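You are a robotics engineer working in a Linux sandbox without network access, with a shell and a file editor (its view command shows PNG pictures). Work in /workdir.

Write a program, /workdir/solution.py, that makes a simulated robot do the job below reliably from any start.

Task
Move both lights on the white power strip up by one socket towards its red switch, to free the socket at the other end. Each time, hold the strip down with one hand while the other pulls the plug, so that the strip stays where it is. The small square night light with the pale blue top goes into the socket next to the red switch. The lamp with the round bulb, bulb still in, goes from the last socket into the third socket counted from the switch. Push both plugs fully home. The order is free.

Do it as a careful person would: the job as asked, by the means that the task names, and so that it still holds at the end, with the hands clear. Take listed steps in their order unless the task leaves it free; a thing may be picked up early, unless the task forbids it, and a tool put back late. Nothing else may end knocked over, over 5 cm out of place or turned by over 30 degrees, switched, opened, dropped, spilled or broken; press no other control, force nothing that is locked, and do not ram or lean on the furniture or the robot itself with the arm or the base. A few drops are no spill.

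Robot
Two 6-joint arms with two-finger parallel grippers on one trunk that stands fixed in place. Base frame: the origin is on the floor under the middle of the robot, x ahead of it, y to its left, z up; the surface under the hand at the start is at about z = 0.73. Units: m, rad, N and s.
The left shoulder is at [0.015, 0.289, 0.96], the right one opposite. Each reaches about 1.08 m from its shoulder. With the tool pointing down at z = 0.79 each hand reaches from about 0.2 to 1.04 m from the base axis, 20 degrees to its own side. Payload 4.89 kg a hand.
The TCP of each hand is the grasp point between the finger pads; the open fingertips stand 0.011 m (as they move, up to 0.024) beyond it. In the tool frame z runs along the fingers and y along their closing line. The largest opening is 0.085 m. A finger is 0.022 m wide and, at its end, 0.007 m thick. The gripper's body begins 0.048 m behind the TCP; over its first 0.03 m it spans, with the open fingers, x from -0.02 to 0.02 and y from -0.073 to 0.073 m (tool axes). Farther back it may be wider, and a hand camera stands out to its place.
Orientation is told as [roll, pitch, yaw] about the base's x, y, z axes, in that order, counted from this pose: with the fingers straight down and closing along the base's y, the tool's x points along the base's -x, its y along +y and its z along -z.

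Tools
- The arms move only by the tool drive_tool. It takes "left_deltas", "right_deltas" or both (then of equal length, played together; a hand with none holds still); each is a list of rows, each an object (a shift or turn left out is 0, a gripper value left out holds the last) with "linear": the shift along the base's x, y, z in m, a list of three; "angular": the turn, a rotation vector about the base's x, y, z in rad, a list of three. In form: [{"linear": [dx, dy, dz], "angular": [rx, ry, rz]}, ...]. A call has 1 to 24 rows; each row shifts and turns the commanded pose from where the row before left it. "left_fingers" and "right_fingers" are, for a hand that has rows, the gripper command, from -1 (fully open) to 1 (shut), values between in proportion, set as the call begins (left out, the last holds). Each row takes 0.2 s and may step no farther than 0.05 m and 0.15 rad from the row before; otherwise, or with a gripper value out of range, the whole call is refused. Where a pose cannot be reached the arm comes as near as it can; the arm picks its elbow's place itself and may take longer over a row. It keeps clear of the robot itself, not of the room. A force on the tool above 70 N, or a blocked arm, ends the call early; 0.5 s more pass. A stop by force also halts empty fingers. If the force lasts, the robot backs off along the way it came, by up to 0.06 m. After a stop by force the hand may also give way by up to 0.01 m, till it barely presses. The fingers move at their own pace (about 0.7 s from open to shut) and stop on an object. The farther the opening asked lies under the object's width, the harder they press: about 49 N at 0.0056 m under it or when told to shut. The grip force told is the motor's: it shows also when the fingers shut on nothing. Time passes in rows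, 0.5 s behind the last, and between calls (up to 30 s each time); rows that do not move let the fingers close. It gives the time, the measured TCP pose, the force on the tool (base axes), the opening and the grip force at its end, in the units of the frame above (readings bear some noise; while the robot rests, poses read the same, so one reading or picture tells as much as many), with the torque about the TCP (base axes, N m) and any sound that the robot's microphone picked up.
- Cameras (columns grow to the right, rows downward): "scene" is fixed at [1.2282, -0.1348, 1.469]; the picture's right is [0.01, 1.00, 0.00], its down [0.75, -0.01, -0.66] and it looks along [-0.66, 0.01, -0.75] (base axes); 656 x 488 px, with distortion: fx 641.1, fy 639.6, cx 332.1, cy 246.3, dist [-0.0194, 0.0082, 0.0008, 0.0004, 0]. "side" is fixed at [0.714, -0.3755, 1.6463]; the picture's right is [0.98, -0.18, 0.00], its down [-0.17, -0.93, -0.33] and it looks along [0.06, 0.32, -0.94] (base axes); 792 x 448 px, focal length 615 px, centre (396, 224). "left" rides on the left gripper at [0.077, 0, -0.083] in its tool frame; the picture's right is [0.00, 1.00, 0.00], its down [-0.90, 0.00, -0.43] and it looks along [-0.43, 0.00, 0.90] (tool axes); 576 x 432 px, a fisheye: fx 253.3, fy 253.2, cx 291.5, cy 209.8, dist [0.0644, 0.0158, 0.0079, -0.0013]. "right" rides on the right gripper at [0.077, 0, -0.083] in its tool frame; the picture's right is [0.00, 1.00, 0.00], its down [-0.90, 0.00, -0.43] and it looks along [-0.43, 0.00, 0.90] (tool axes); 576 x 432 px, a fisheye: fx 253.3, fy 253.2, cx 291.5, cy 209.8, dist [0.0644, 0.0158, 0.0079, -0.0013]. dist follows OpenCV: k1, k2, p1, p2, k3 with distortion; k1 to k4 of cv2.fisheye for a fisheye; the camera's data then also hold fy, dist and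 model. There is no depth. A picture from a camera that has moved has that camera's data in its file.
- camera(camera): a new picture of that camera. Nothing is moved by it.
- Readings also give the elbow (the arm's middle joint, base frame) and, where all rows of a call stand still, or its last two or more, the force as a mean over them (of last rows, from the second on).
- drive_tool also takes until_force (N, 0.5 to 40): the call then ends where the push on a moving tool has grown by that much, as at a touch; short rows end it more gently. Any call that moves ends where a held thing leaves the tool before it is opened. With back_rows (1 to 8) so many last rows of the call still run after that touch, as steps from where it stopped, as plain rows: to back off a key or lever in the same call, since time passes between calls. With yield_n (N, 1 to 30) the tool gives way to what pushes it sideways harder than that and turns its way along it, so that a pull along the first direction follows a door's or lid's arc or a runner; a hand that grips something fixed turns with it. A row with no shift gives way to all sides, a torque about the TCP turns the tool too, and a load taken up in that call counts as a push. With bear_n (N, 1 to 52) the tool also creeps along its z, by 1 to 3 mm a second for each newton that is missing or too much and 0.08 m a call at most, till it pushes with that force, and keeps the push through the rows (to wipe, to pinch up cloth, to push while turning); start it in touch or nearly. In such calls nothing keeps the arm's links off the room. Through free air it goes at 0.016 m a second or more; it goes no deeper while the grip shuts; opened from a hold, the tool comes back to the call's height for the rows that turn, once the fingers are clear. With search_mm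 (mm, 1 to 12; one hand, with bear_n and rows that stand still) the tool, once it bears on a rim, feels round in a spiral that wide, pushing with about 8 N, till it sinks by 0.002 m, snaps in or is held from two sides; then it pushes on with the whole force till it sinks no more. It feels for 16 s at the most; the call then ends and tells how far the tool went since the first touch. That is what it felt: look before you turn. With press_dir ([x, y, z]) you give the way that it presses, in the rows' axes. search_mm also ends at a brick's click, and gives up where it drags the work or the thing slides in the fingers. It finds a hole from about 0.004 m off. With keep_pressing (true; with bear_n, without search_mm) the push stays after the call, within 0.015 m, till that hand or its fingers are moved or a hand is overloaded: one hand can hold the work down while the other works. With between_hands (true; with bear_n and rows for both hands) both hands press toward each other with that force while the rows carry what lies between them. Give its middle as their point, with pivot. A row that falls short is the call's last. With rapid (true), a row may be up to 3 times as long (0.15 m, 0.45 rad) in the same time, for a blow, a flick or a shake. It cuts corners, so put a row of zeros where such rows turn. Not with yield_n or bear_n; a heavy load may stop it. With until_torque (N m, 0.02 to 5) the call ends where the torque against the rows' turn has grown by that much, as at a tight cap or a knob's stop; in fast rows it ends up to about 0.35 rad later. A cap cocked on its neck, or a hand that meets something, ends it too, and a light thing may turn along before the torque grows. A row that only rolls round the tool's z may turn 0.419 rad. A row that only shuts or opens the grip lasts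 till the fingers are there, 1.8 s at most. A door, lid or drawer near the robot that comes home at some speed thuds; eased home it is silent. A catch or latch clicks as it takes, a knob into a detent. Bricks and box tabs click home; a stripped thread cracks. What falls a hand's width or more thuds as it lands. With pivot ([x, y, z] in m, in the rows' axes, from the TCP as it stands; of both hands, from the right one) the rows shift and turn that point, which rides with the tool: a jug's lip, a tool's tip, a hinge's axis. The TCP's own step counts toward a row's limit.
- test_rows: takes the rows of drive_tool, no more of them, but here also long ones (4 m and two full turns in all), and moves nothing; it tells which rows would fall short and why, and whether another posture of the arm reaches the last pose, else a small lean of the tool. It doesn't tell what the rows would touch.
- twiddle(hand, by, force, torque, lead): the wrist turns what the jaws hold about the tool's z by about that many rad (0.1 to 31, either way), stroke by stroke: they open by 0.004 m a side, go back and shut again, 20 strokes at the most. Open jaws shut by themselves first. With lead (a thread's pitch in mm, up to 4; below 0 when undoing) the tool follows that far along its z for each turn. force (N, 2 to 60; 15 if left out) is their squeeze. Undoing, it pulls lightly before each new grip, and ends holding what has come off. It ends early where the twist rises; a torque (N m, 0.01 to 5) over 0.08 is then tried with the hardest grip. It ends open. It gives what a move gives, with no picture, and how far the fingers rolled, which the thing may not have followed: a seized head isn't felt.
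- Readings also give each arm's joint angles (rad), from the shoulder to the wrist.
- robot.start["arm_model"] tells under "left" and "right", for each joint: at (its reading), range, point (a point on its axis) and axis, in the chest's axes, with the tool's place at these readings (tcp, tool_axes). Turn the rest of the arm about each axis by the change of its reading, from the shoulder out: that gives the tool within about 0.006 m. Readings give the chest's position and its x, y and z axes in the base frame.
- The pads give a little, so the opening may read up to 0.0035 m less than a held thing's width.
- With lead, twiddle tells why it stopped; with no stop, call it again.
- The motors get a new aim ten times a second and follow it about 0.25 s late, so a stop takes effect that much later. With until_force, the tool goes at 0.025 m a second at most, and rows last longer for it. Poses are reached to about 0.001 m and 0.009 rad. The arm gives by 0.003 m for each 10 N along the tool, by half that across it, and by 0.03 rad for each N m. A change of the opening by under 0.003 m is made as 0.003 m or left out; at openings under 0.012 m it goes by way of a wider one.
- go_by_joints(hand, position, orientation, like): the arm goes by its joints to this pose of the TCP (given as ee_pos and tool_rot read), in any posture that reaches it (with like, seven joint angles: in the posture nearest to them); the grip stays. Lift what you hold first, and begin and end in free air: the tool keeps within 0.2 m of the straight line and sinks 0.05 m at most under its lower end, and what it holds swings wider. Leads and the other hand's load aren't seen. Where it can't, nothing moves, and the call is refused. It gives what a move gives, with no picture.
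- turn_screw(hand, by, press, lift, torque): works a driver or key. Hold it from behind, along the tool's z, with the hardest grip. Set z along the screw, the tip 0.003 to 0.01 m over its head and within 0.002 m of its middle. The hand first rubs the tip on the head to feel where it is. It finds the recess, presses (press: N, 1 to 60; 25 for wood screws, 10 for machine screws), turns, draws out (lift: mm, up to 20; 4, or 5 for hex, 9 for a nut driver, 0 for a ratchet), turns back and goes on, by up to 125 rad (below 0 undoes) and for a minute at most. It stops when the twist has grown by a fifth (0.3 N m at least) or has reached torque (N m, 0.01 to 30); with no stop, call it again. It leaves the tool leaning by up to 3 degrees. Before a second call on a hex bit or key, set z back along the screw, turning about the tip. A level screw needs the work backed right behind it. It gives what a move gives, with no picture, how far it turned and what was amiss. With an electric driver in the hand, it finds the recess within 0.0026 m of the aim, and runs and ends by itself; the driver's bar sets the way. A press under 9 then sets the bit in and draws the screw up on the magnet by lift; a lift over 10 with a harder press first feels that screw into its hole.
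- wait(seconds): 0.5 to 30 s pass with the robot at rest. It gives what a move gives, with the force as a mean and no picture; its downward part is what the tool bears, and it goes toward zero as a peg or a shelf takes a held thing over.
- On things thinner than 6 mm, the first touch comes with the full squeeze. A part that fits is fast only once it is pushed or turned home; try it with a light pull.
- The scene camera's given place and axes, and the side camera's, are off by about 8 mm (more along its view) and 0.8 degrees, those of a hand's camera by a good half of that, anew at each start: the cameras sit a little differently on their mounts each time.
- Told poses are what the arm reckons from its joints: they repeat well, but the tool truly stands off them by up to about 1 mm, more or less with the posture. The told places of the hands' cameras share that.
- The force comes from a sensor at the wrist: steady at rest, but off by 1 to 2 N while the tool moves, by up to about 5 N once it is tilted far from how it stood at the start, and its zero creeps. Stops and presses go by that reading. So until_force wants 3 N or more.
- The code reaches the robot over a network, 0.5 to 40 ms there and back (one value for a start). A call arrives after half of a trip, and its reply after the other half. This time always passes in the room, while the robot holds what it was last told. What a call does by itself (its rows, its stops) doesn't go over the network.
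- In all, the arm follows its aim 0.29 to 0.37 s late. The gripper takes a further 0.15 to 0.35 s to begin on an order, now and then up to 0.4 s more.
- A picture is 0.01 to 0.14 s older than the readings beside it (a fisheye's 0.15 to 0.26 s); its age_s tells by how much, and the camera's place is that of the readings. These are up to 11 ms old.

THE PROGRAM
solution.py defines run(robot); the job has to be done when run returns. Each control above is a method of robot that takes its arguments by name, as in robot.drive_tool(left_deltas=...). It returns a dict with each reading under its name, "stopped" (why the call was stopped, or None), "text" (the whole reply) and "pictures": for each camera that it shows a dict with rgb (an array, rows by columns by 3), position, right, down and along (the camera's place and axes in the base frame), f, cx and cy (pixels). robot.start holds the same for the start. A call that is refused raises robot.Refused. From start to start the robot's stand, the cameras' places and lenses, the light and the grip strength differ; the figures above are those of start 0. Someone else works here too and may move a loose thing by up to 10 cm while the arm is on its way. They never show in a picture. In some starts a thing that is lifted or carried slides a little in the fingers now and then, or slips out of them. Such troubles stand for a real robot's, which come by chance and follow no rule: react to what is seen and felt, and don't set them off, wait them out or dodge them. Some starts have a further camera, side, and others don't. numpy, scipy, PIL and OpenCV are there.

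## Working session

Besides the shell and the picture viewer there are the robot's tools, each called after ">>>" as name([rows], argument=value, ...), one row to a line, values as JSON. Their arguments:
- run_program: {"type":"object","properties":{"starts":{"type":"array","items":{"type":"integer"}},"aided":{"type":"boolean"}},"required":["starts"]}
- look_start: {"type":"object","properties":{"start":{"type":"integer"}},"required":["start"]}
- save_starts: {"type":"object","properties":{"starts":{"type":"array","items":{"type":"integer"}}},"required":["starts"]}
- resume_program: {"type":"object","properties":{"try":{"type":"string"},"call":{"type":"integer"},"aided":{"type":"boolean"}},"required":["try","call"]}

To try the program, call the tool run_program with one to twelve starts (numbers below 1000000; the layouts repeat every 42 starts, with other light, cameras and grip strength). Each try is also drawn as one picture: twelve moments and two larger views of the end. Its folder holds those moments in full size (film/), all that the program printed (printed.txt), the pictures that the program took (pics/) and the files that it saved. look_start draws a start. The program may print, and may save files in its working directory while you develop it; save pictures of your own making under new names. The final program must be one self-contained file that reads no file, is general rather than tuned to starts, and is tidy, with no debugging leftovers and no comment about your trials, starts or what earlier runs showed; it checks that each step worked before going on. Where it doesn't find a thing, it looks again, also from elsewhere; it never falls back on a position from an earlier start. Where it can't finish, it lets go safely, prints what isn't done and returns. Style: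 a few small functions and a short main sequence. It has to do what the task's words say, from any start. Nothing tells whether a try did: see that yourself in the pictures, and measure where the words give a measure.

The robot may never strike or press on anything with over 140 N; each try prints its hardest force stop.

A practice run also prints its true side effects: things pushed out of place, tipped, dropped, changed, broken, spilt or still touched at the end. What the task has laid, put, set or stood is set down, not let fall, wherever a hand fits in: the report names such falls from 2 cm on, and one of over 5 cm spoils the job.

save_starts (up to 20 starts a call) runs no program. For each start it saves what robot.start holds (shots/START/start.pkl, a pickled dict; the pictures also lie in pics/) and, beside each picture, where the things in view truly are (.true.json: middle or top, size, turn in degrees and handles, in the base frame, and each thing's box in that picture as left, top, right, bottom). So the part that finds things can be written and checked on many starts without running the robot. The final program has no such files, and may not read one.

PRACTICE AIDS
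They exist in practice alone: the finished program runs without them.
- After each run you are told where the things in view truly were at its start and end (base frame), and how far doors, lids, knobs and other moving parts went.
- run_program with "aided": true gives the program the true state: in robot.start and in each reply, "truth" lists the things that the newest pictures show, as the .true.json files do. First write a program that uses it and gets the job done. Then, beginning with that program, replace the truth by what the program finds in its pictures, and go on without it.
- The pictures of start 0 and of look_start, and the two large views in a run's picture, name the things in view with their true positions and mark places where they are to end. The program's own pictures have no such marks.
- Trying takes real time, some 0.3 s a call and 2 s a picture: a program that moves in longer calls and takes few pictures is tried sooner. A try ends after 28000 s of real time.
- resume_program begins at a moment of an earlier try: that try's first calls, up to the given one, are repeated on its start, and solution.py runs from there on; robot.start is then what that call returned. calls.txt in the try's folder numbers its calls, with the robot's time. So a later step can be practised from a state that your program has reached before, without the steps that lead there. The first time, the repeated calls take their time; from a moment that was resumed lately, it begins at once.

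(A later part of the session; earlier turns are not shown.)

```bash
cd /workdir; python dev/rep.py 'runs/011_*'; python dev/rep.py runs/011_start31 v | cut -c1-200
```

```text
011_start30 t184 n156 maxerr [1.6 1.1 0.2 0.6]
      grip=41.4 pull=19.6 hold=54.8 rocks=1 touch=[12] push=31.6 end=-0.3 snapF=22.2
      grip=42.7 pull=14.0 hold=53.8 touch=[12] push=33.4 end=-0.1 snapF=20.5
011_start31 t186 n171 maxerr [2.  1.2 0.1 0.9]
      grip=64.5 pull=23.1 hold=53.4 rocks=2 touch=[12] push=33.3 end=-0.5 prock=1 snapF=24.5
      grip=67.4 pull=26.4 hold=52.2 rocks=1 touch=[12] push=33.9 end=0.1 prock=1 snapF=27.2
011_start32 t184 n161 maxerr [1.1 1.1 0.4 0.6]
      grip=75.8 pull=21.9 hold=54.3 rocks=1 touch=[12] push=30.3 end=-0.4 snapF=20.2
      grip=82.6 pull=28.4 hold=54.5 rocks=3 touch=[13] push=32.3 end=0.1 snapF=26.9
2 cam scene  strip(825.0 -180.0 750.0)-90.0/0  light(825.0 -180.0 770.0)-90.0/0 holder(825.0 -282.0 783.0)-90.0/0
      search True (835.8 -183.8 770.0 90.5)
3 2.6 survey/rise/go l(551.4 102.1 1021.5) F(0.0 -0.2 0.1) o85.1 r(494.5 -339.8 1010.2) F(0.6 0.3 0.1) o85.1 L0 
4 5.6 survey/go r(794.2 -190.6 965.3) F(-0.8 0.5 0.0) o85.1 L-0 
6 cam right  strip(825.0 -180.0 750.0)-90.0/0  light(825.0 -180.0 770.0)-90.0/0 holder(825.0 -282.0 783.0)-90.0/0
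7 11.4 survey/go r(794.6 -190.7 965.7) F(-0.1 0.1 0.2) o85.1 L-0 
9 cam right  strip(825.0 -180.0 750.0)-90.0/0  light(825.0 -180.0 770.0)-90.0/0 holder(825.0 -282.0 783.0)-90.0/0
10 15.2 survey/go r(818.7 -187.2 969.0) F(-0.2 0.7 0.0) o85.1 L-0 
12 cam right  strip(825.0 -180.0 750.0)-90.0/0  light(825.0 -180.0 770.0)-90.0/0 holder(825.0 -282.0 783.0)-90.0/0
13 17.7 survey/go r(757.2 -199.3 909.2) F(-0.9 0.4 0.7) o85.1 L-0 
15 cam right  strip(825.0 -180.0 750.0)-90.0/0  light(825.0 -180.0 770.0)-90.0/0 holder(825.0 -282.0 783.0)-90.0/0
      calibrate True (825.6 -180.2 769.9 89.4)
16 22.0 get_ready/fingers l(551.4 102.1 1021.5) F(-0.5 -0.6 -0.1) o0.0 L-0 
17 23.6 get_ready/fingers r(757.4 -199.0 908.5) F(-1.1 0.5 0.2) o62.3 L-0 
18 24.8 get_ready/travel/rise/go l(551.4 102.1 1021.4) F(-0.6 -0.5 -0.4) o0.0 r(757.0 -199.0 1009.6) F(-0.7 0.8 -0.4) o62.1 L-0 
19 27.8 get_ready/travel/go l(826.6 -19.1 1009.1) F(-0.9 -1.7 0.5) o0.0 r(790.8 -179.7 1010.0) F(-1.0 0.8 -0.8) o62.3 L0 
20 29.0 get_ready/travel/go l(826.6 -19.9 926.2) F(-1.2 -1.2 0.2) o0.0 r(790.7 -179.7 909.9) F(-1.1 0.1 -0.4) o62.3 L0 
22 cam right  strip(825.0 -180.0 750.0)-90.0/0  light(825.0 -180.0 770.0)-90.0/0 holder(825.0 -282.0 783.0)-90.0/0
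      look 0.0006525429722493162 (826.1 -179.8 769.9 89.4)
23 31.4 get_ready/go l(825.5 -79.0 846.2) F(-0.4 -1.7 0.6) o0.0 L1 
24 33.8 get_ready/go l(827.2 -98.6 810.1) F(-1.5 -1.7 -0.1) o0.0 L-0 
25 34.6 get_ready/go l(825.8 -99.5 809.9) F(-1.2 -1.3 0.1) o0.0 L0 
27 cam right  strip(825.0 -180.0 750.0)-90.0/0  light(825.0 -180.0 770.0)-90.0/0 holder(825.0 -282.0 783.0)-90.0/0
      look 5.793606538114239e-05 (826.1 -179.8 769.9 89.3)
28 36.7 hold_strip/go l(825.9 -98.4 804.7) F(-1.1 -2.0 0.7) o0.0 L1 
29 37.5 hold_strip/go l(827.0 -99.5 804.9) F(-1.0 -0.9 -0.1) o0.0 L-0 
30 38.4 hold_strip/go l(825.9 -99.5 804.7) F(-1.3 -1.0 0.4) o0.0 L0 
31 39.4 hold_strip/tare l(825.8 -98.6 804.7) F(-1.3 -1.5 0.3) o0.0 L0 
32 41.1 hold_strip/touch_down l(825.7 -98.6 796.5) F(-0.8 -1.9 1.5) o0.0 L2 stopped in row 6 (left hand): the force on the tool changed by as much as was asked; the commanded pose now lies on the row'
33 41.9 hold_strip/press/nudge l(825.8 -98.5 796.4) F(-3.8 -1.0 12.6) o0.0 L13 
34 42.7 hold_strip/press/nudge l(825.6 -98.3 796.3) F(-4.9 -0.3 22.9) o0.0 L23 
35 43.5 hold_strip/press/nudge l(825.5 -98.2 796.2) F(-4.8 -0.6 34.0) o0.0 L34 
36 44.3 hold_strip/press/nudge l(825.3 -98.0 796.1) F(-5.7 -0.6 45.9) o0.0 L46 
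37 45.1 hold_strip/press/nudge l(825.2 -97.9 796.0) F(-3.4 -1.2 52.4) o0.0 L52 
38 46.0 hold_strip/press/nudge l(825.1 -97.9 796.0) F(-0.7 -2.1 53.8) o0.0 L54 
39 47.8 take_plug/go r(796.9 -178.8 850.0) F(-1.2 0.4 -0.2) o62.3 L54 
40 50.8 take_plug/go r(826.5 -180.3 798.0) F(-1.2 0.4 -0.4) o62.3 L54 
41 51.7 take_plug/go r(825.5 -180.0 799.5) F(-0.9 0.3 -0.4) o62.3 L53 
42 52.5 take_plug/go r(826.5 -180.2 798.7) F(-1.1 0.5 -0.3) o62.3 L54 
43 53.5 take_plug/tare r(826.5 -180.2 798.8) F(-0.9 0.8 -0.2) o62.3 L54 
44 55.3 take_plug/fingers r(825.9 -180.0 799.2) F(-1.5 -0.2 2.1) o48.3 L54 
45 56.1 pull_plug/work_plug/nudge r(826.0 -180.0 799.2) F(-0.8 0.5 -5.0) o48.3 L54 
46 56.9 pull_plug/work_plug/nudge r(826.2 -180.0 799.2) F(-2.6 0.4 -14.5) o48.3 L54 
47 57.7 pull_plug/work_plug/nudge r(826.4 -180.0 799.2) F(-3.9 0.8 -22.7) o48.3 L55 
48 59.5 pull_plug/work_plug/rock r(826.8 -179.7 800.6) F(-4.8 -0.1 -21.9) o48.3 L55 
49 60.4 pull_plug/work_plug/nudge r(826.7 -179.8 800.7) F(-3.5 0.1 -23.1) o48.3 L55 
50 62.2 pull_plug/work_plug/rock r(826.6 -180.1 809.5) F(-3.3 0.4 -9.7) o48.3 L53 
51 63.0 pull_plug/work_plug/nudge r(826.1 -180.0 809.9) F(3.9 0.0 -9.0) o48.3 L55 
52 63.8 pull_plug/work_plug/nudge r(826.3 -180.6 813.5) F(-1.7 0.4 -1.2) o48.3 L54  heard: pop
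53 64.6 pull_plug/go r(826.5 -179.8 847.7) F(-1.1 0.2 -0.8) o48.3 L53 
55 cam right  strip(825.0 -180.0 750.0)-91.0/0  light(826.0 -180.0 818.0)-90.0/0 holder(825.0 -282.0 783.0)-90.0/0
      look 0.0006064430341038056 (826.0 -180.4 769.9 89.2)
56 66.5 free_strip/press/nudge l(825.3 -98.1 796.1) F(1.4 -2.5 37.3) o0.0 L37 
57 67.3 free_strip/press/nudge l(825.3 -98.3 796.3) F(5.9 -3.2 20.5) o0.0 L20 
58 68.1 free_strip/press/nudge l(825.7 -98.5 796.4) F(0.4 0.4 8.1) o0.0 L8 
59 69.0 free_strip/press/nudge l(825.7 -98.5 796.4) F(1.0 -1.7 5.0) o0.0 L5 
60 69.8 free_strip/press/nudge l(825.6 -98.5 796.4) F(-1.5 -1.1 3.4) o0.0 L3 
61 70.8 free_strip/shift/go l(825.7 -98.4 839.3) F(-0.7 -1.5 0.6) o0.0 L1 
62 72.2 free_strip/shift/go l(826.5 1.7 880.0) F(-0.7 -1.4 0.7) o0.0 L1 
63 75.9 carry_plug/go r(825.8 -129.4 847.7) F(-1.1 0.2 -1.0) o48.3 L0 
64 76.7 carry_plug/go r(827.4 -128.6 848.0) F(-0.9 0.6 -0.5) o48.3 L0 
65 77.5 carry_plug/go r(827.3 -128.5 846.8) F(-1.1 0.3 -1.1) o48.3 L1 
67 cam right  strip(825.0 -180.0 750.0)-91.0/0  light(827.0 -129.0 818.0)-90.0/0 holder(824.0 -282.0 783.0)-90.0/0
      look 0.0009201459977903923 (825.6 -179.8 769.9 89.0)
69 cam right  strip(825.0 -180.0 750.0)-91.0/0  light(827.0 -129.0 818.0)-90.0/0 holder(824.0 -282.0 783.0)-90.0/0
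      look 0.0001693190399685382 (825.6 -179.8 769.9 89.0)
70 80.5 enter_holes/lower/go r(827.4 -128.5 844.5) F(-0.6 0.1 -0.9) o48.3 L1 
71 81.5 enter_holes/lower/tare r(827.4 -128.6 844.7) F(-0.4 0.4 -0.8) o48.3 L0 
72 85.1 enter_holes/lower/touch_down r(827.6 -128.5 811.7) F(-0.9 0.8 -0.8) o48.3 L0 stopped in row 16 (right hand): the force on the tool changed by as much as was asked; the commanded pose now lies 
73 85.9 enter_holes/lower/press/nudge r(827.6 -128.5 811.7) F(-1.8 0.2 2.9) o48.3 L1 
74 86.8 enter_holes/lower/press/nudge r(827.2 -128.5 811.7) F(-0.7 0.1 6.2) o48.3 L0 
75 87.6 push_home/work_plug/nudge r(827.4 -128.5 811.0) F(-3.1 -0.1 10.4) o48.3 L0 
76 88.4 push_home/work_plug/nudge r(827.2 -128.4 807.4) F(-0.4 1.0 8.4) o48.3 L0 
77 89.2 push_home/work_plug/nudge r(827.1 -128.3 805.4) F(-0.5 -0.4 9.5) o48.3 L0 
78 90.0 push_home/work_plug/nudge r(827.0 -128.5 804.9) F(-0.7 1.6 14.1) o48.3 L0 
79 90.8 push_home/work_plug/nudge r(827.1 -128.3 804.6) F(-1.3 -0.5 17.8) o48.3 L0 
80 91.6 push_home/work_plug/nudge r(827.0 -128.4 804.2) F(-2.1 0.9 23.0) o48.3 L0 
81 92.5 push_home/work_plug/nudge r(826.9 -128.2 803.3) F(-2.7 -0.8 25.7) o48.3 L0 
82 93.3 push_home/work_plug/nudge r(826.5 -128.4 803.3) F(-1.9 0.4 30.6) o48.3 L0 
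83 94.1 push_home/work_plug/nudge r(826.4 -128.4 803.3) F(-2.0 0.1 33.3) o48.3 L0 
84 95.9 push_home/work_plug/rock r(827.0 -128.2 798.7) F(0.9 2.4 24.5) o48.3 L1  heard: snap
85 96.7 push_home/press/nudge r(827.0 -128.2 798.7) F(-1.2 -0.7 30.3) o48.3 L1 
86 97.5 push_home/release_plug/press/nudge r(826.9 -128.3 798.7) F(2.6 3.5 12.6) o48.3 L1 
87 98.3 push_home/release_plug/press/nudge r(826.5 -128.4 798.8) F(-0.8 1.2 4.6) o48.3 L1 
88 99.1 push_home/release_plug/press/nudge r(826.1 -128.6 798.7) F(0.6 0.6 2.1) o48.3 L1 
89 100.8 push_home/release_plug/fingers r(825.6 -128.0 798.5) F(-1.2 0.5 -0.2) o58.9 L1 
90 102.0 push_home/release_plug/shift/go r(790.4 -127.5 858.2) F(-0.8 0.6 -0.5) o58.9 L0 
91 103.0 push_home/go r(791.7 -128.5 910.4) F(-1.0 0.6 -0.8) o58.9 L1 
93 cam right  strip(825.0 -179.0 750.0)-91.0/0  light(825.0 -127.0 770.0)-90.0/0 holder(824.0 -281.0 783.0)-90.0/0
      look 0.0017476102146952131 (824.7 -178.4 769.9 89.0)
95 cam right  strip(825.0 -179.0 750.0)-91.0/0  light(825.0 -127.0 770.0)-90.0/0 holder(824.0 -281.0 783.0)-90.0/0
      shines True (824.7 -178.4 769.9 89.0)
96 106.4 get_ready/fingers l(826.6 1.6 880.2) F(-0.7 -1.3 1.0) o0.0 L1 
97 108.0 get_ready/fingers r(791.6 -128.4 910.2) F(-1.2 0.6 -0.7) o65.5 L1 
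98 109.5 get_ready/travel/rise/go l(826.5 1.6 1010.3) F(-1.3 -1.3 0.8) o0.0 r(791.6 -128.3 1009.8) F(-1.4 0.4 0.5) o65.5 L1 
99 111.5 get_ready/travel/go l(823.5 -119.8 1010.4) F(-1.1 -0.6 0.3) o0.0 r(770.7 -303.5 1010.1) F(-2.0 1.2 -0.1) o65.5 L0 
100 112.9 get_ready/travel/go l(823.7 -118.1 925.8) F(-1.7 -1.5 0.1) o0.0 r(771.1 -303.2 892.3) F(-2.5 0.8 -0.6) o65.5 L0 
102 cam right  strip(825.0 -179.0 750.0)-91.0/0  light(825.0 -127.0 770.0)-90.0/0 holder(824.0 -281.0 783.0)-90.0/0
      look 0.0022773516989731657 (826.3 -178.1 769.9 89.4)
103 115.3 get_ready/go l(823.9 -179.0 845.7) F(-1.3 -1.2 0.7) o0.0 L1 
104 117.7 get_ready/go l(823.6 -198.7 809.2) F(-1.2 -1.3 0.8) o0.0 L1 
105 118.5 get_ready/go l(824.5 -198.7 810.2) F(-1.8 -1.8 1.1) o0.0 L1 
106 119.3 get_ready/go l(823.6 -199.4 810.2) F(-1.8 -1.2 0.4) o0.0 L0 
108 cam right  strip(825.0 -179.0 750.0)-91.0/0  light(825.0 -127.0 770.0)-90.0/0 holder(824.0 -281.0 783.0)-90.0/0
      look 0.0002976813212704538 (826.4 -178.0 769.9 89.3)
109 121.4 hold_strip/go l(824.3 -198.7 804.3) F(-1.7 -1.6 0.0) o0.0 L0 
110 122.5 hold_strip/tare l(824.3 -198.7 804.2) F(-2.3 -2.1 0.2) o0.0 L0 
111 124.2 hold_strip/touch_down l(824.0 -198.6 796.5) F(-1.7 -1.5 1.4) o0.0 L1 stopped in row 6 (left hand): the force on the tool changed by as much as was asked; the commanded pose now lies on the r
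112 125.0 hold_strip/press/nudge l(824.0 -198.6 796.4) F(-4.4 -0.1 11.4) o0.0 L11 
113 125.8 hold_strip/press/nudge l(823.8 -198.4 796.3) F(-3.7 -1.8 21.4) o0.0 L21 
114 126.6 hold_strip/press/nudge l(823.6 -198.3 796.2) F(-6.3 -0.8 32.0) o0.0 L32 
115 127.5 hold_strip/press/nudge l(823.6 -198.3 796.0) F(-4.9 -1.1 42.3) o0.0 L42 
116 128.3 hold_strip/press/nudge l(823.5 -198.2 795.9) F(-4.0 -0.8 50.3) o0.0 L50 
117 129.1 hold_strip/press/nudge l(823.4 -198.1 795.9) F(-3.7 -3.2 53.2) o0.0 L53 
118 130.9 take_plug/go r(781.4 -300.2 834.7) F(-2.3 1.0 -0.3) o65.5 L53 
119 134.0 take_plug/go r(825.1 -280.2 803.1) F(-2.6 0.6 -0.3) o65.5 L53 
120 134.8 take_plug/go r(824.9 -279.9 801.3) F(-2.4 0.6 -0.1) o65.5 L53 
121 135.8 take_plug/tare r(824.9 -280.0 801.3) F(-2.3 0.5 -0.2) o65.5 L53 
122 137.8 take_plug/fingers r(824.7 -280.4 801.9) F(-10.2 -2.6 6.5) o40.5 L52 
123 138.6 pull_plug/work_plug/nudge r(824.5 -280.3 801.9) F(-7.3 -2.1 -0.6) o40.5 L52 
124 139.4 pull_plug/work_plug/nudge r(824.2 -280.5 801.9) F(3.5 0.9 -10.1) o40.5 L54 
125 140.2 pull_plug/work_plug/nudge r(824.5 -280.7 801.9) F(-2.9 0.4 -14.2) o40.5 L54 
126 141.1 pull_plug/work_plug/nudge r(824.7 -280.4 805.0) F(-2.9 0.2 -26.4) o40.5 L54 
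127 142.9 pull_plug/work_plug/rock r(824.1 -280.9 814.4) F(0.5 2.1 2.2) o40.5 L53  heard: pop
128 143.9 pull_plug/go r(824.4 -280.4 848.0) F(-1.8 0.7 -1.3) o40.5 L53 
130 cam right  strip(825.0 -179.0 750.0)-91.0/0  light(826.0 -127.0 770.0)-90.0/0 holder(823.0 -281.0 829.0)-90.0/0
      look 0.0009530750336182273 (825.7 -178.2 769.9 89.5)
131 145.8 free_strip/press/nudge l(823.5 -198.4 796.0) F(2.8 -4.6 38.1) o0.0 L38 
132 146.7 free_strip/press/nudge l(823.8 -198.6 796.2) F(-0.3 -3.4 24.3) o0.0 L24 
133 147.5 free_strip/press/nudge l(823.5 -198.4 796.3) F(1.5 -3.5 8.3) o0.0 L8 
134 148.3 free_strip/press/nudge l(823.6 -198.5 796.4) F(-2.7 -0.6 6.0) o0.0 L6 
135 149.1 free_strip/press/nudge l(823.6 -198.5 796.4) F(-1.7 -0.8 3.1) o0.0 L3 
136 150.1 free_strip/shift/go l(823.6 -197.7 839.1) F(-1.1 -1.8 -0.2) o0.0 L-0 
137 151.5 free_strip/shift/go l(824.4 -97.6 879.7) F(-0.8 -1.1 0.3) o0.0 L0 
138 155.2 carry_plug/go r(824.2 -228.7 851.5) F(-2.4 0.1 -0.8) o40.5 L0 
139 156.0 carry_plug/go r(825.4 -229.7 849.1) F(-2.2 0.8 -0.9) o40.5 L0 
140 156.8 carry_plug/go r(824.4 -228.7 850.0) F(-2.0 1.0 -0.7) o40.5 L0 
142 cam right  strip(824.0 -179.0 750.0)-91.0/0  light(825.0 -127.0 770.0)-90.0/0 holder(823.0 -229.0 831.0)-90.0/1
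      look 0.002229778981820867 (826.0 -177.8 769.9 88.3)
144 cam right  strip(824.0 -179.0 750.0)-91.0/0  light(825.0 -127.0 770.0)-90.0/0 holder(823.0 -229.0 831.0)-90.0/1
      look 0.00011933167074948029 (826.0 -177.8 769.9 88.4)
145 159.9 enter_holes/lower/go r(824.5 -229.0 847.6) F(-2.3 0.7 -0.8) o40.5 L0 
146 160.7 enter_holes/lower/go r(824.7 -228.5 846.4) F(-2.0 0.1 -1.1) o40.5 L0 
147 161.5 enter_holes/lower/go r(824.6 -229.7 847.2) F(-1.7 -0.1 -0.8) o40.5 L0 
148 162.5 enter_holes/lower/tare r(824.6 -229.6 847.2) F(-1.9 0.2 -0.8) o40.5 L1 
149 166.2 enter_holes/lower/touch_down r(824.9 -229.4 814.2) F(-1.6 0.4 -1.0) o40.5 L0 stopped in row 16 (right hand): the force on the tool changed by as much as was asked; the commanded pose now lie
150 167.0 enter_holes/lower/press/nudge r(824.8 -229.4 814.2) F(-2.6 0.4 4.1) o40.5 L0 
151 167.8 push_home/work_plug/nudge r(824.6 -229.4 813.7) F(-2.1 0.7 9.7) o40.5 L0 
152 168.6 push_home/work_plug/nudge r(824.4 -229.5 810.2) F(-1.4 1.0 7.5) o40.5 L0 
153 169.4 push_home/work_plug/nudge r(824.4 -229.4 808.3) F(-1.3 1.2 8.8) o40.5 L0 
154 170.2 push_home/work_plug/nudge r(824.4 -229.6 807.6) F(-2.8 1.0 13.8) o40.5 L0 
155 171.1 push_home/work_plug/nudge r(824.3 -229.3 807.1) F(-3.6 -0.8 17.9) o40.5 L0 
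156 171.9 push_home/work_plug/nudge r(824.4 -229.4 806.8) F(-3.7 0.7 22.0) o40.5 L0 
157 172.7 push_home/work_plug/nudge r(824.3 -229.5 805.7) F(-3.2 1.2 26.9) o40.5 L0 
158 173.5 push_home/work_plug/nudge r(824.2 -229.4 805.7) F(-4.1 -1.2 32.5) o40.5 L0 
159 174.3 push_home/work_plug/nudge r(823.3 -229.4 805.7) F(-2.0 0.9 33.9) o40.5 L0 
160 176.1 push_home/work_plug/rock r(823.8 -229.1 802.0) F(-0.4 0.0 27.2) o40.5 L-0  heard: snap
161 176.9 push_home/press/nudge r(823.8 -229.2 802.0) F(-0.6 0.8 31.3) o40.5 L0 
162 177.8 push_home/release_plug/press/nudge r(823.9 -229.2 802.0) F(0.3 0.7 11.9) o40.5 L-0 
163 178.6 push_home/release_plug/press/nudge r(824.2 -228.7 802.0) F(-1.1 -0.8 2.6) o40.5 L-0 
164 180.2 push_home/release_plug/fingers r(824.1 -228.6 801.4) F(-1.9 1.1 -0.2) o50.8 L-0 
165 181.2 push_home/release_plug/shift/go r(771.6 -251.6 841.3) F(-2.3 0.6 -0.3) o50.8 L-0 
166 182.2 push_home/go r(772.0 -251.3 892.5) F(-1.7 0.5 -0.2) o50.8 L-0 
168 cam right  strip(825.0 -178.0 750.0)-91.0/0  light(826.0 -127.0 770.0)-91.0/0 holder(823.0 -230.0 783.0)-91.0/1
      look 0.0007123368534552837 (826.1 -177.4 769.9 88.1)
170 cam right  strip(825.0 -178.0 750.0)-91.0/0  light(826.0 -127.0 770.0)-91.0/0 holder(823.0 -230.0 783.0)-91.0/1
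      shines True (826.1 -177.4 769.9 88.1)
171 185.8 withdraw/rise/go l(824.1 -98.1 1009.5) F(-1.8 -1.6 -0.1) o0.0 r(772.1 -251.6 1009.9) F(-2.1 0.8 -0.6) o50.8 L-0 
```

View /workdir/runs/011_start31/film.png

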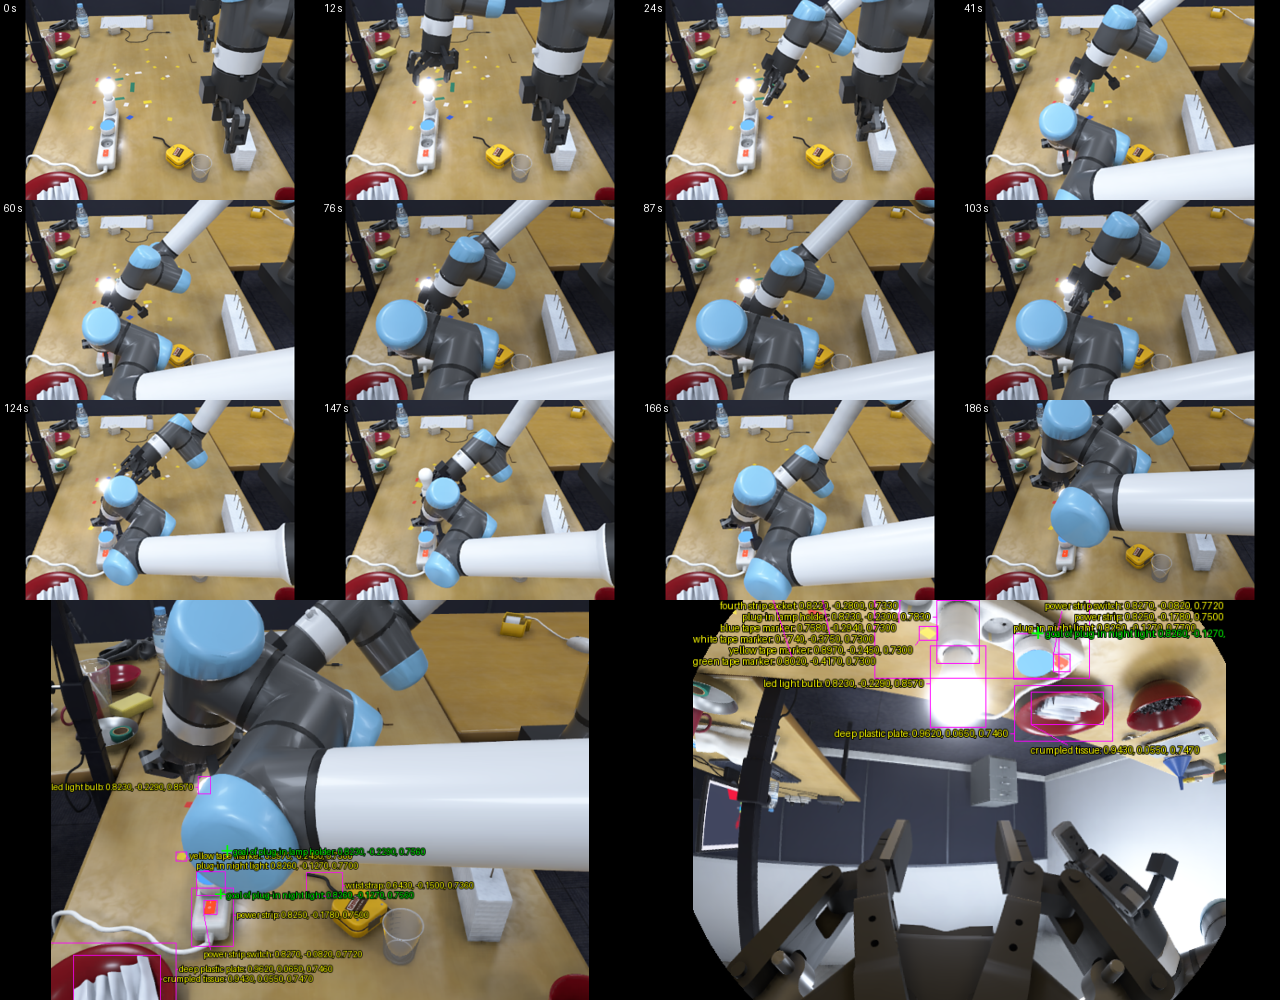

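>>> run_program(starts=[100,101,102,103,104,105,106,107,108,109,110,111])

```text
start 100: the program ran to its end; ended at 178 s after 157 calls; force stops 0; side effects: none; picture: runs/012_start100/film.png
truly, at the start (base frame, m): power strip middle [0.825, -0.18, 0.75], turned -90.0 degrees; plug-in night light middle [0.825, -0.18, 0.77], turned -90.0 degrees; plug-in lamp holder middle [0.825, -0.282, 0.783], turned -90.0 degrees; frosted plastic glass middle [0.548, -0.009, 0.763], turned -70.0 degrees; yellow tape marker middle [0.61, -0.559, 0.73], turned -128.0 degrees; white tape marker middle [0.585, -0.579, 0.73], turned -152.0 degrees; steel nail middle [0.408, -0.064, 0.835], turned -97.0 degrees; plastic spoon middle [0.367, 0.154, 0.785], turned -149.0 degrees; yellow tape marker middle [0.527, -0.664, 0.73], turned -134.0 degrees; large plastic mug middle [0.351, 0.16, 0.773], turned 120.0 degrees; measuring tape hook middle [0.561, -0.069, 0.747], slid to -0.0 (shut 0.0, open 0.045); steel nail middle [0.403, -0.108, 0.835], turned -97.0 degrees; yellow tape marker middle [0.641, -0.668, 0.73], turned -155.0 degrees; yellow tape marker middle [0.688, -0.385, 0.73], turned -173.0 degrees; green tape marker middle [0.75, -0.499, 0.73], turned -92.0 degrees; tape measure middle [0.601, -0.079, 0.747], turned -143.0 degrees
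truly, at the end (base frame, m): power strip middle [0.823, -0.181, 0.75], turned -91.0 degrees; plug-in night light middle [0.824, -0.129, 0.77], turned -91.0 degrees; plug-in lamp holder middle [0.822, -0.231, 0.783], turned -91.0 degrees; led light bulb middle [0.822, -0.23, 0.857], turned -91.0 degrees; power strip switch middle [0.825, -0.084, 0.772], turned to 12.0 degrees (shut -12.0, open 12.0); blue tape marker middle [0.758, -0.294, 0.73], turned -134.0 degrees; fourth strip socket middle [0.821, -0.283, 0.733], slid to 0.0 (shut 0.0, open 0.0); white tape marker middle [0.774, -0.375, 0.73], turned -104.0 degrees; yellow tape marker middle [0.897, -0.246, 0.73], turned -114.0 degrees; white tape marker middle [0.692, -0.359, 0.73], turned -99.0 degrees; wrist strap middle [0.643, -0.15, 0.736]; yellow tape marker middle [0.688, -0.385, 0.73], turned -173.0 degrees; yellow tape marker middle [0.609, -0.273, 0.73], turned -101.0 degrees; green tape marker middle [0.802, -0.417, 0.73], turned -172.0 degrees; crumpled tissue middle [0.943, 0.055, 0.747], its own corners [[0.918, 0.0, 0.752], [0.909, -0.006, 0.759], [1.008, 0.025, 0.739], [1.004, 0.024, 0.734]], 28% lying open; red tape marker middle [0.904, -0.398, 0.73], turned -102.0 degrees
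truly, parts that move: measuring tape hook slides from 0 (shut) to 45 (open) mm: -0 at the start, -0 to -0 on the way, -0 at the end; power strip switch turns from -12 (shut) to 12 (open) degrees: 12 at the start, 12 to 12 on the way, 12 at the end; tape lock slider slides from 0 (shut) to 7 (open) mm: 0 at the start, 0 to 0 on the way, 0 at the end; first strip socket slides from 0 (shut) to 0 (open) mm: 0 at the start, 0 to 0.1 on the way, 0.1 at the end; fourth strip socket slides from 0 (shut) to 0 (open) mm: 0 at the start, 0 to 0 on the way, 0 at the end
Both lights are one socket further up, and both are on.

start 101: the program ran to its end; ended at 182 s after 161 calls; force stops 0; side effects: none; picture: runs/012_start101/film.png
truly, at the start (base frame, m): power strip middle [0.825, -0.13, 0.75], turned -90.0 degrees; plug-in night light middle [0.825, -0.13, 0.77], turned -90.0 degrees; plug-in lamp holder middle [0.825, -0.232, 0.783], turned -90.0 degrees; yellow tape marker middle [0.61, -0.509, 0.73], turned -128.0 degrees; white tape marker middle [0.585, -0.529, 0.73], turned -152.0 degrees; steel nail middle [0.408, -0.014, 0.835], turned -97.0 degrees; frosted plastic glass middle [0.548, 0.041, 0.763], turned -70.0 degrees; steel nail middle [0.403, -0.058, 0.835], turned -97.0 degrees; green tape marker middle [0.75, -0.449, 0.73], turned -92.0 degrees; yellow tape marker middle [0.688, -0.335, 0.73], turned -173.0 degrees; yellow tape marker middle [0.641, -0.618, 0.73], turned -155.0 degrees; yellow tape marker middle [0.527, -0.614, 0.73], turned -134.0 degrees; white tape marker middle [0.722, -0.569, 0.73], turned -173.0 degrees; white tape marker middle [0.692, -0.309, 0.73], turned -99.0 degrees; measuring tape hook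 middle [0.561, -0.019, 0.747], slid to -0.0 (shut 0.0, open 0.045); plastic spoon middle [0.367, 0.204, 0.785], turned -149.0 degrees
truly, at the end (base frame, m): power strip middle [0.824, -0.13, 0.75], turned -92.0 degrees; plug-in night light middle [0.826, -0.079, 0.77], turned -91.0 degrees; plug-in lamp holder middle [0.823, -0.181, 0.783], turned -91.0 degrees; led light bulb middle [0.823, -0.181, 0.857], turned -91.0 degrees; power strip switch middle [0.827, -0.034, 0.772], turned to 12.0 degrees (shut -12.0, open 12.0); blue tape marker middle [0.758, -0.244, 0.73], turned -134.0 degrees; fourth strip socket middle [0.822, -0.232, 0.733], slid to 0.0 (shut 0.0, open 0.0); white tape marker middle [0.774, -0.325, 0.73], turned -104.0 degrees; yellow tape marker middle [0.897, -0.196, 0.73], turned -114.0 degrees; white tape marker middle [0.692, -0.309, 0.73], turned -99.0 degrees; wrist strap middle [0.643, -0.1, 0.736]; yellow tape marker middle [0.688, -0.335, 0.73], turned -173.0 degrees; yellow tape marker middle [0.609, -0.223, 0.73], turned -101.0 degrees; green tape marker middle [0.802, -0.367, 0.73], turned -172.0 degrees; crumpled tissue middle [0.943, 0.105, 0.747], its own corners [[0.918, 0.05, 0.752], [0.909, 0.044, 0.759], [1.008, 0.075, 0.739], [1.004, 0.074, 0.734]], 28% lying open; red tape marker middle [0.904, -0.348, 0.73], turned -102.0 degrees
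truly, parts that move: measuring tape hook slides from 0 (shut) to 45 (open) mm: -0 at the start, -0 to -0 on the way, -0 at the end; power strip switch turns from -12 (shut) to 12 (open) degrees: 12 at the start, 12 to 12 on the way, 12 at the end; tape lock slider slides from 0 (shut) to 7 (open) mm: 0 at the start, 0 to 0 on the way, 0 at the end; second strip socket slides from 0 (shut) to 0 (open) mm: 0.2 at the start, 0.2 to 0.2 on the way, 0.2 at the end; first strip socket slides from 0 (shut) to 0 (open) mm: 0 at the start, 0 to 0 on the way, 0 at the end; fourth strip socket slides from 0 (shut) to 0 (open) mm: 0 at the start, 0 to 0 on the way, 0 at the end
Both lights are one socket further up, and both are on.

start 102: the program ran to its end; ended at 177 s after 160 calls; force stops 0; side effects: none; picture: runs/012_start102/film.png
truly, at the start (base frame, m): power strip middle [0.875, -0.13, 0.75], turned -90.0 degrees; plug-in night light middle [0.875, -0.13, 0.77], turned -90.0 degrees; plug-in lamp holder middle [0.875, -0.232, 0.783], turned -90.0 degrees; steel nail middle [0.435, -0.197, 0.835], turned -97.0 degrees; steel nail middle [0.441, -0.15, 0.835], turned -97.0 degrees; frosted plastic glass middle [0.598, 0.041, 0.763], turned -70.0 degrees; steel nail middle [0.445, -0.103, 0.835], turned -97.0 degrees; plastic bowl middle [0.844, 0.226, 0.761], turned -90.0 degrees; tape measure middle [0.651, -0.028, 0.747], turned -143.0 degrees; measuring tape hook middle [0.611, -0.019, 0.747], slid to -0.0 (shut 0.0, open 0.045); steel nail middle [0.453, -0.057, 0.835], turned -97.0 degrees; steel nail middle [0.458, -0.013, 0.835], turned -97.0 degrees; tape lock slider middle [0.619, -0.047, 0.747], slid to 0.0 (shut 0.0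, open 0.007); polystyrene foam block middle [0.45, -0.102, 0.776], turned -97.0 degrees; plastic spoon middle [0.417, 0.204, 0.785], turned -149.0 degrees; frosted plastic glass middle [0.7, 0.39, 0.763], turned 100.0 degrees
truly, at the end (base frame, m): power strip middle [0.875, -0.131, 0.75], turned -91.0 degrees; plug-in night light middle [0.876, -0.079, 0.77], turned -90.0 degrees; plug-in lamp holder middle [0.874, -0.181, 0.783], turned -90.0 degrees; led light bulb middle [0.874, -0.181, 0.857], turned -90.0 degrees; power strip switch middle [0.876, -0.034, 0.772], turned to 12.0 degrees (shut -12.0, open 12.0); blue tape marker middle [0.808, -0.244, 0.73], turned -134.0 degrees; fourth strip socket middle [0.874, -0.232, 0.733], slid to 0.0 (shut 0.0, open 0.0); white tape marker middle [0.824, -0.325, 0.73], turned -104.0 degrees; yellow tape marker middle [0.947, -0.195, 0.73], turned -114.0 degrees; white tape marker middle [0.742, -0.309, 0.73], turned -99.0 degrees; wrist strap middle [0.693, -0.1, 0.736]; yellow tape marker middle [0.738, -0.335, 0.73], turned -173.0 degrees; yellow tape marker middle [0.659, -0.222, 0.73], turned -101.0 degrees; green tape marker middle [0.852, -0.367, 0.73], turned -172.0 degrees; crumpled tissue middle [0.993, 0.105, 0.747], its own corners [[0.968, 0.05, 0.752], [0.959, 0.044, 0.759], [1.058, 0.075, 0.739], [1.054, 0.074, 0.734]], 28% lying open; red tape marker middle [0.954, -0.348, 0.73], turned -102.0 degrees
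truly, parts that move: measuring tape hook slides from 0 (shut) to 45 (open) mm: -0 at the start, -0 to -0 on the way, -0 at the end; tape lock slider slides from 0 (shut) to 7 (open) mm: 0 at the start, 0 to 0 on the way, 0 at the end; power strip switch turns from -12 (shut) to 12 (open) degrees: 12 at the start, 12 to 12 on the way, 12 at the end; second strip socket slides from 0 (shut) to 0 (open) mm: 0 at the start, 0 to 0 on the way, 0 at the end; first strip socket slides from 0 (shut) to 0 (open) mm: 0 at the start, 0 to 0 on the way, 0 at the end; fourth strip socket slides from 0 (shut) to 0 (open) mm: 0 at the start, 0 to 0 on the way, 0 at the end
Both lights are one socket further up, and both are on.

start 103: the program ran to its end; ended at 181 s after 159 calls; force stops 0; side effects: none; picture: runs/012_start103/film.png
truly, at the start (base frame, m): power strip middle [0.825, -0.18, 0.75], turned -90.0 degrees; plug-in night light middle [0.825, -0.18, 0.77], turned -90.0 degrees; plug-in lamp holder middle [0.825, -0.282, 0.783], turned -90.0 degrees; plastic bowl middle [0.794, 0.176, 0.761], turned -90.0 degrees; frosted plastic glass middle [0.548, -0.009, 0.763], turned -70.0 degrees; frosted plastic glass middle [0.65, 0.34, 0.763], turned 100.0 degrees; steel nail middle [0.385, -0.247, 0.835], turned -97.0 degrees; yellow tape marker middle [0.61, -0.559, 0.73], turned -128.0 degrees; yellow tape marker middle [0.688, -0.385, 0.73], turned -173.0 degrees; led light bulb middle [0.825, -0.282, 0.857], turned -90.0 degrees; white tape marker middle [0.585, -0.579, 0.73], turned -152.0 degrees; white tape marker middle [0.692, -0.359, 0.73], turned -99.0 degrees; plastic spoon middle [0.367, 0.154, 0.785], turned -149.0 degrees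; steel nail middle [0.408, -0.063, 0.835], turned -97.0 degrees; yellow tape marker middle [0.609, -0.272, 0.73], turned -101.0 degrees; steel nail middle [0.391, -0.2, 0.835], turned -97.0 degrees
truly, at the end (base frame, m): power strip middle [0.824, -0.181, 0.75], turned -91.0 degrees; plug-in night light middle [0.825, -0.13, 0.77], turned -91.0 degrees; plug-in lamp holder middle [0.823, -0.232, 0.783], turned -91.0 degrees; led light bulb middle [0.824, -0.232, 0.857], turned -91.0 degrees; power strip switch middle [0.826, -0.084, 0.772], turned to 12.0 degrees (shut -12.0, open 12.0); blue tape marker middle [0.758, -0.294, 0.73], turned -134.0 degrees; fourth strip socket middle [0.822, -0.283, 0.733], slid to 0.0 (shut 0.0, open 0.0); white tape marker middle [0.774, -0.375, 0.73], turned -104.0 degrees; yellow tape marker middle [0.897, -0.245, 0.73], turned -114.0 degrees; white tape marker middle [0.692, -0.359, 0.73], turned -99.0 degrees; yellow tape marker middle [0.688, -0.385, 0.73], turned -173.0 degrees; wrist strap middle [0.643, -0.15, 0.736]; yellow tape marker middle [0.609, -0.272, 0.73], turned -101.0 degrees; green tape marker middle [0.802, -0.417, 0.73], turned -172.0 degrees; crumpled tissue middle [0.943, 0.055, 0.747], its own corners [[0.918, 0.0, 0.752], [0.909, -0.006, 0.759], [1.008, 0.025, 0.739], [1.004, 0.024, 0.734]], 28% lying open; red tape marker middle [0.904, -0.398, 0.73], turned -102.0 degrees
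truly, parts that move: power strip switch turns from -12 (shut) to 12 (open) degrees: 12 at the start, 12 to 12 on the way, 12 at the end; tape lock slider slides from 0 (shut) to 7 (open) mm: 0 at the start, 0 to 0 on the way, 0 at the end; measuring tape hook slides from 0 (shut) to 45 (open) mm: -0 at the start, -0 to -0 on the way, -0 at the end; third strip socket slides from 0 (shut) to 0 (open) mm: 0 at the start, 0 to 0 on the way, 0 at the end; second strip socket slides from 0 (shut) to 0 (open) mm: 0.1 at the start, 0.1 to 0.1 on the way, 0.1 at the end; first strip socket slides from 0 (shut) to 0 (open) mm: 0 at the start, 0 to 0.1 on the way, 0.1 at the end; fourth strip socket slides from 0 (shut) to 0 (open) mm: 0 at the start, 0 to 0 on the way, 0 at the end
Both lights are one socket further up, and both are on.

start 104: the program ran to its end; ended at 176 s after 163 calls; force stops 0; side effects: none; picture: runs/012_start104/film.png
truly, at the start (base frame, m): power strip middle [0.825, -0.13, 0.75], turned -90.0 degrees; plug-in night light middle [0.825, -0.13, 0.77], turned -90.0 degrees; plug-in lamp holder middle [0.825, -0.232, 0.783], turned -90.0 degrees; plastic bowl middle [0.794, 0.226, 0.761], turned -90.0 degrees; yellow tape marker middle [0.61, -0.509, 0.73], turned -128.0 degrees; frosted plastic glass middle [0.65, 0.39, 0.763], turned 100.0 degrees; white tape marker middle [0.585, -0.529, 0.73], turned -152.0 degrees; yellow tape marker middle [0.688, -0.335, 0.73], turned -173.0 degrees; steel nail middle [0.385, -0.197, 0.835], turned -97.0 degrees; white tape marker middle [0.692, -0.309, 0.73], turned -99.0 degrees; yellow tape marker middle [0.609, -0.222, 0.73], turned -101.0 degrees; green tape marker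 middle [0.75, -0.449, 0.73], turned -92.0 degrees; yellow tape marker middle [0.527, -0.614, 0.73], turned -134.0 degrees; frosted plastic glass middle [0.548, 0.041, 0.763], turned -70.0 degrees; steel nail middle [0.391, -0.15, 0.835], turned -97.0 degrees; yellow tape marker middle [0.641, -0.617, 0.73], turned -154.0 degrees
truly, at the end (base frame, m): power strip middle [0.826, -0.13, 0.75], turned -91.0 degrees; plug-in night light middle [0.826, -0.08, 0.77], turned -90.0 degrees; plug-in lamp holder middle [0.825, -0.181, 0.783], turned -90.0 degrees; led light bulb middle [0.825, -0.181, 0.857], turned -90.0 degrees; power strip switch middle [0.827, -0.034, 0.772], turned to 12.0 degrees (shut -12.0, open 12.0); fourth strip socket middle [0.824, -0.233, 0.733], slid to 0.0002 (shut 0.0, open 0.0); blue tape marker middle [0.758, -0.244, 0.73], turned -134.0 degrees; white tape marker middle [0.774, -0.325, 0.73], turned -104.0 degrees; yellow tape marker middle [0.897, -0.195, 0.73], turned -114.0 degrees; white tape marker middle [0.692, -0.309, 0.73], turned -99.0 degrees; yellow tape marker middle [0.688, -0.335, 0.73], turned -173.0 degrees; wrist strap middle [0.643, -0.1, 0.736]; green tape marker middle [0.802, -0.367, 0.73], turned -172.0 degrees; yellow tape marker middle [0.609, -0.222, 0.73], turned -101.0 degrees; crumpled tissue middle [0.943, 0.105, 0.747], its own corners [[0.918, 0.05, 0.752], [0.909, 0.044, 0.759], [1.008, 0.075, 0.739], [1.004, 0.074, 0.734]], 28% lying open; red tape marker middle [0.904, -0.348, 0.73], turned -102.0 degrees
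truly, parts that move: power strip switch turns from -12 (shut) to 12 (open) degrees: 12 at the start, 12 to 12 on the way, 12 at the end; tape lock slider slides from 0 (shut) to 7 (open) mm: 0 at the start, 0 to 0 on the way, 0 at the end; measuring tape hook slides from 0 (shut) to 45 (open) mm: -0 at the start, -0 to -0 on the way, -0 at the end; second strip socket slides from 0 (shut) to 0 (open) mm: 0.1 at the start, 0.1 to 0.1 on the way, 0.1 at the end; first strip socket slides from 0 (shut) to 0 (open) mm: 0 at the start, 0 to 0 on the way, 0 at the end; fourth strip socket slides from 0 (shut) to 0 (open) mm: 0.2 at the start, 0.2 to 0.2 on the way, 0.2 at the end
Both lights are one socket further up, and both are on.

start 105: the program ran to its end; ended at 182 s after 159 calls; force stops 0; side effects: none; picture: runs/012_start105/film.png
truly, at the start (base frame, m): power strip middle [0.875, -0.13, 0.75], turned -90.0 degrees; plug-in night light middle [0.875, -0.13, 0.77], turned -90.0 degrees; first strip socket middle [0.875, -0.079, 0.733], slid to 0.0 (shut 0.0, open 0.0); plug-in lamp holder middle [0.875, -0.232, 0.783], turned -90.0 degrees; steel nail middle [0.435, -0.197, 0.835], turned -97.0 degrees; steel nail middle [0.441, -0.15, 0.835], turned -97.0 degrees; plastic spoon middle [0.417, 0.204, 0.785], turned -149.0 degrees; frosted plastic glass middle [0.598, 0.041, 0.763], turned -70.0 degrees; yellow tape marker middle [0.659, -0.223, 0.73], turned -101.0 degrees; yellow tape marker middle [0.738, -0.335, 0.73], turned -173.0 degrees; steel nail middle [0.458, -0.014, 0.835], turned -97.0 degrees; large plastic mug middle [0.401, 0.21, 0.773], turned 120.0 degrees; yellow tape marker middle [0.66, -0.509, 0.73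], turned -128.0 degrees; steel nail middle [0.445, -0.103, 0.835], turned -97.0 degrees; white tape marker middle [0.742, -0.309, 0.73], turned -99.0 degrees; white tape marker middle [0.635, -0.529, 0.73], turned -152.0 degrees
truly, at the end (base frame, m): power strip middle [0.874, -0.131, 0.75], turned -91.0 degrees; plug-in night light middle [0.875, -0.079, 0.77], turned -90.0 degrees; plug-in lamp holder middle [0.873, -0.183, 0.783], turned -90.0 degrees; led light bulb middle [0.873, -0.182, 0.857], turned -90.0 degrees; power strip switch middle [0.876, -0.034, 0.772], turned to 12.0 degrees (shut -12.0, open 12.0); blue tape marker middle [0.808, -0.244, 0.73], turned -134.0 degrees; fourth strip socket middle [0.873, -0.233, 0.733], slid to 0.0002 (shut 0.0, open 0.0); white tape marker middle [0.824, -0.325, 0.73], turned -104.0 degrees; yellow tape marker middle [0.947, -0.196, 0.73], turned -114.0 degrees; white tape marker middle [0.742, -0.309, 0.73], turned -99.0 degrees; yellow tape marker middle [0.738, -0.335, 0.73], turned -173.0 degrees; wrist strap middle [0.693, -0.1, 0.736]; yellow tape marker middle [0.659, -0.223, 0.73], turned -101.0 degrees; green tape marker middle [0.852, -0.367, 0.73], turned -172.0 degrees; crumpled tissue middle [0.993, 0.105, 0.747], its own corners [[0.968, 0.05, 0.752], [0.959, 0.044, 0.759], [1.058, 0.075, 0.739], [1.054, 0.074, 0.734]], 28% lying open; red tape marker middle [0.954, -0.348, 0.73], turned -102.0 degrees
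truly, parts that move: first strip socket slides from 0 (shut) to 0 (open) mm: 0 at the start, 0 to 0 on the way, 0 at the end; power strip switch turns from -12 (shut) to 12 (open) degrees: 12 at the start, 12 to 12 on the way, 12 at the end; tape lock slider slides from 0 (shut) to 7 (open) mm: 0 at the start, 0 to 0 on the way, 0 at the end; measuring tape hook slides from 0 (shut) to 45 (open) mm: -0 at the start, -0 to -0 on the way, -0 at the end; fourth strip socket slides from 0 (shut) to 0 (open) mm: 0.2 at the start, 0.2 to 0.2 on the way, 0.2 at the end
Both lights are one socket further up, and both are on.

start 106: the program ran to its end; ended at 183 s after 157 calls; force stops 0; side effects: none; picture: runs/012_start106/film.png
truly, at the start (base frame, m): power strip middle [0.825, -0.18, 0.75], turned -90.0 degrees; plug-in night light middle [0.825, -0.18, 0.77], turned -90.0 degrees; plug-in lamp holder middle [0.825, -0.282, 0.783], turned -90.0 degrees; steel nail middle [0.385, -0.247, 0.835], turned -97.0 degrees; frosted plastic glass middle [0.548, -0.009, 0.763], turned -70.0 degrees; steel nail middle [0.408, -0.063, 0.835], turned -97.0 degrees; steel nail middle [0.391, -0.2, 0.835], turned -97.0 degrees; plastic spoon middle [0.367, 0.154, 0.785], turned -149.0 degrees; plastic bowl middle [0.794, 0.176, 0.761], turned -90.0 degrees; measuring tape hook middle [0.561, -0.069, 0.747], slid to -0.0 (shut 0.0, open 0.045); tape measure middle [0.601, -0.078, 0.747], turned -143.0 degrees; frosted plastic glass middle [0.65, 0.34, 0.763], turned 100.0 degrees; steel nail middle [0.403, -0.107, 0.835], turned -97.0 degrees; large plastic mug middle [0.351, 0.161, 0.773], turned 120.0 degrees; steel nail middle [0.395, -0.153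, 0.835], turned -97.0 degrees; yellow tape marker middle [0.609, -0.272, 0.73], turned -101.0 degrees
truly, at the end (base frame, m): power strip middle [0.824, -0.18, 0.75], turned -91.0 degrees; plug-in night light middle [0.825, -0.129, 0.77], turned -90.0 degrees; plug-in lamp holder middle [0.824, -0.231, 0.783], turned -90.0 degrees; led light bulb middle [0.824, -0.231, 0.857], turned -90.0 degrees; power strip switch middle [0.825, -0.084, 0.772], turned to 12.0 degrees (shut -12.0, open 12.0); blue tape marker middle [0.758, -0.294, 0.73], turned -134.0 degrees; fourth strip socket middle [0.823, -0.283, 0.733], slid to 0.0002 (shut 0.0, open 0.0); white tape marker middle [0.774, -0.375, 0.73], turned -104.0 degrees; yellow tape marker middle [0.897, -0.245, 0.73], turned -114.0 degrees; white tape marker middle [0.692, -0.359, 0.73], turned -99.0 degrees; yellow tape marker middle [0.688, -0.385, 0.73], turned -173.0 degrees; wrist strap middle [0.643, -0.15, 0.736]; yellow tape marker middle [0.609, -0.272, 0.73], turned -101.0 degrees; green tape marker middle [0.802, -0.417, 0.73], turned -172.0 degrees; crumpled tissue middle [0.943, 0.055, 0.747], its own corners [[0.918, 0.0, 0.752], [0.909, -0.006, 0.759], [1.008, 0.025, 0.739], [1.004, 0.024, 0.734]], 28% lying open; red tape marker middle [0.904, -0.398, 0.73], turned -102.0 degrees
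truly, parts that move: measuring tape hook slides from 0 (shut) to 45 (open) mm: -0 at the start, -0 to -0 on the way, -0 at the end; power strip switch turns from -12 (shut) to 12 (open) degrees: 12 at the start, 12 to 12 on the way, 12 at the end; tape lock slider slides from 0 (shut) to 7 (open) mm: 0 at the start, 0 to 0 on the way, 0 at the end; second strip socket slides from 0 (shut) to 0 (open) mm: 0 at the start, 0 to 0 on the way, 0 at the end; first strip socket slides from 0 (shut) to 0 (open) mm: 0 at the start, 0 to 0.1 on the way, 0.1 at the end; fourth strip socket slides from 0 (shut) to 0 (open) mm: 0.2 at the start, 0.2 to 0.2 on the way, 0.2 at the end
Both lights are one socket further up, and both are on.

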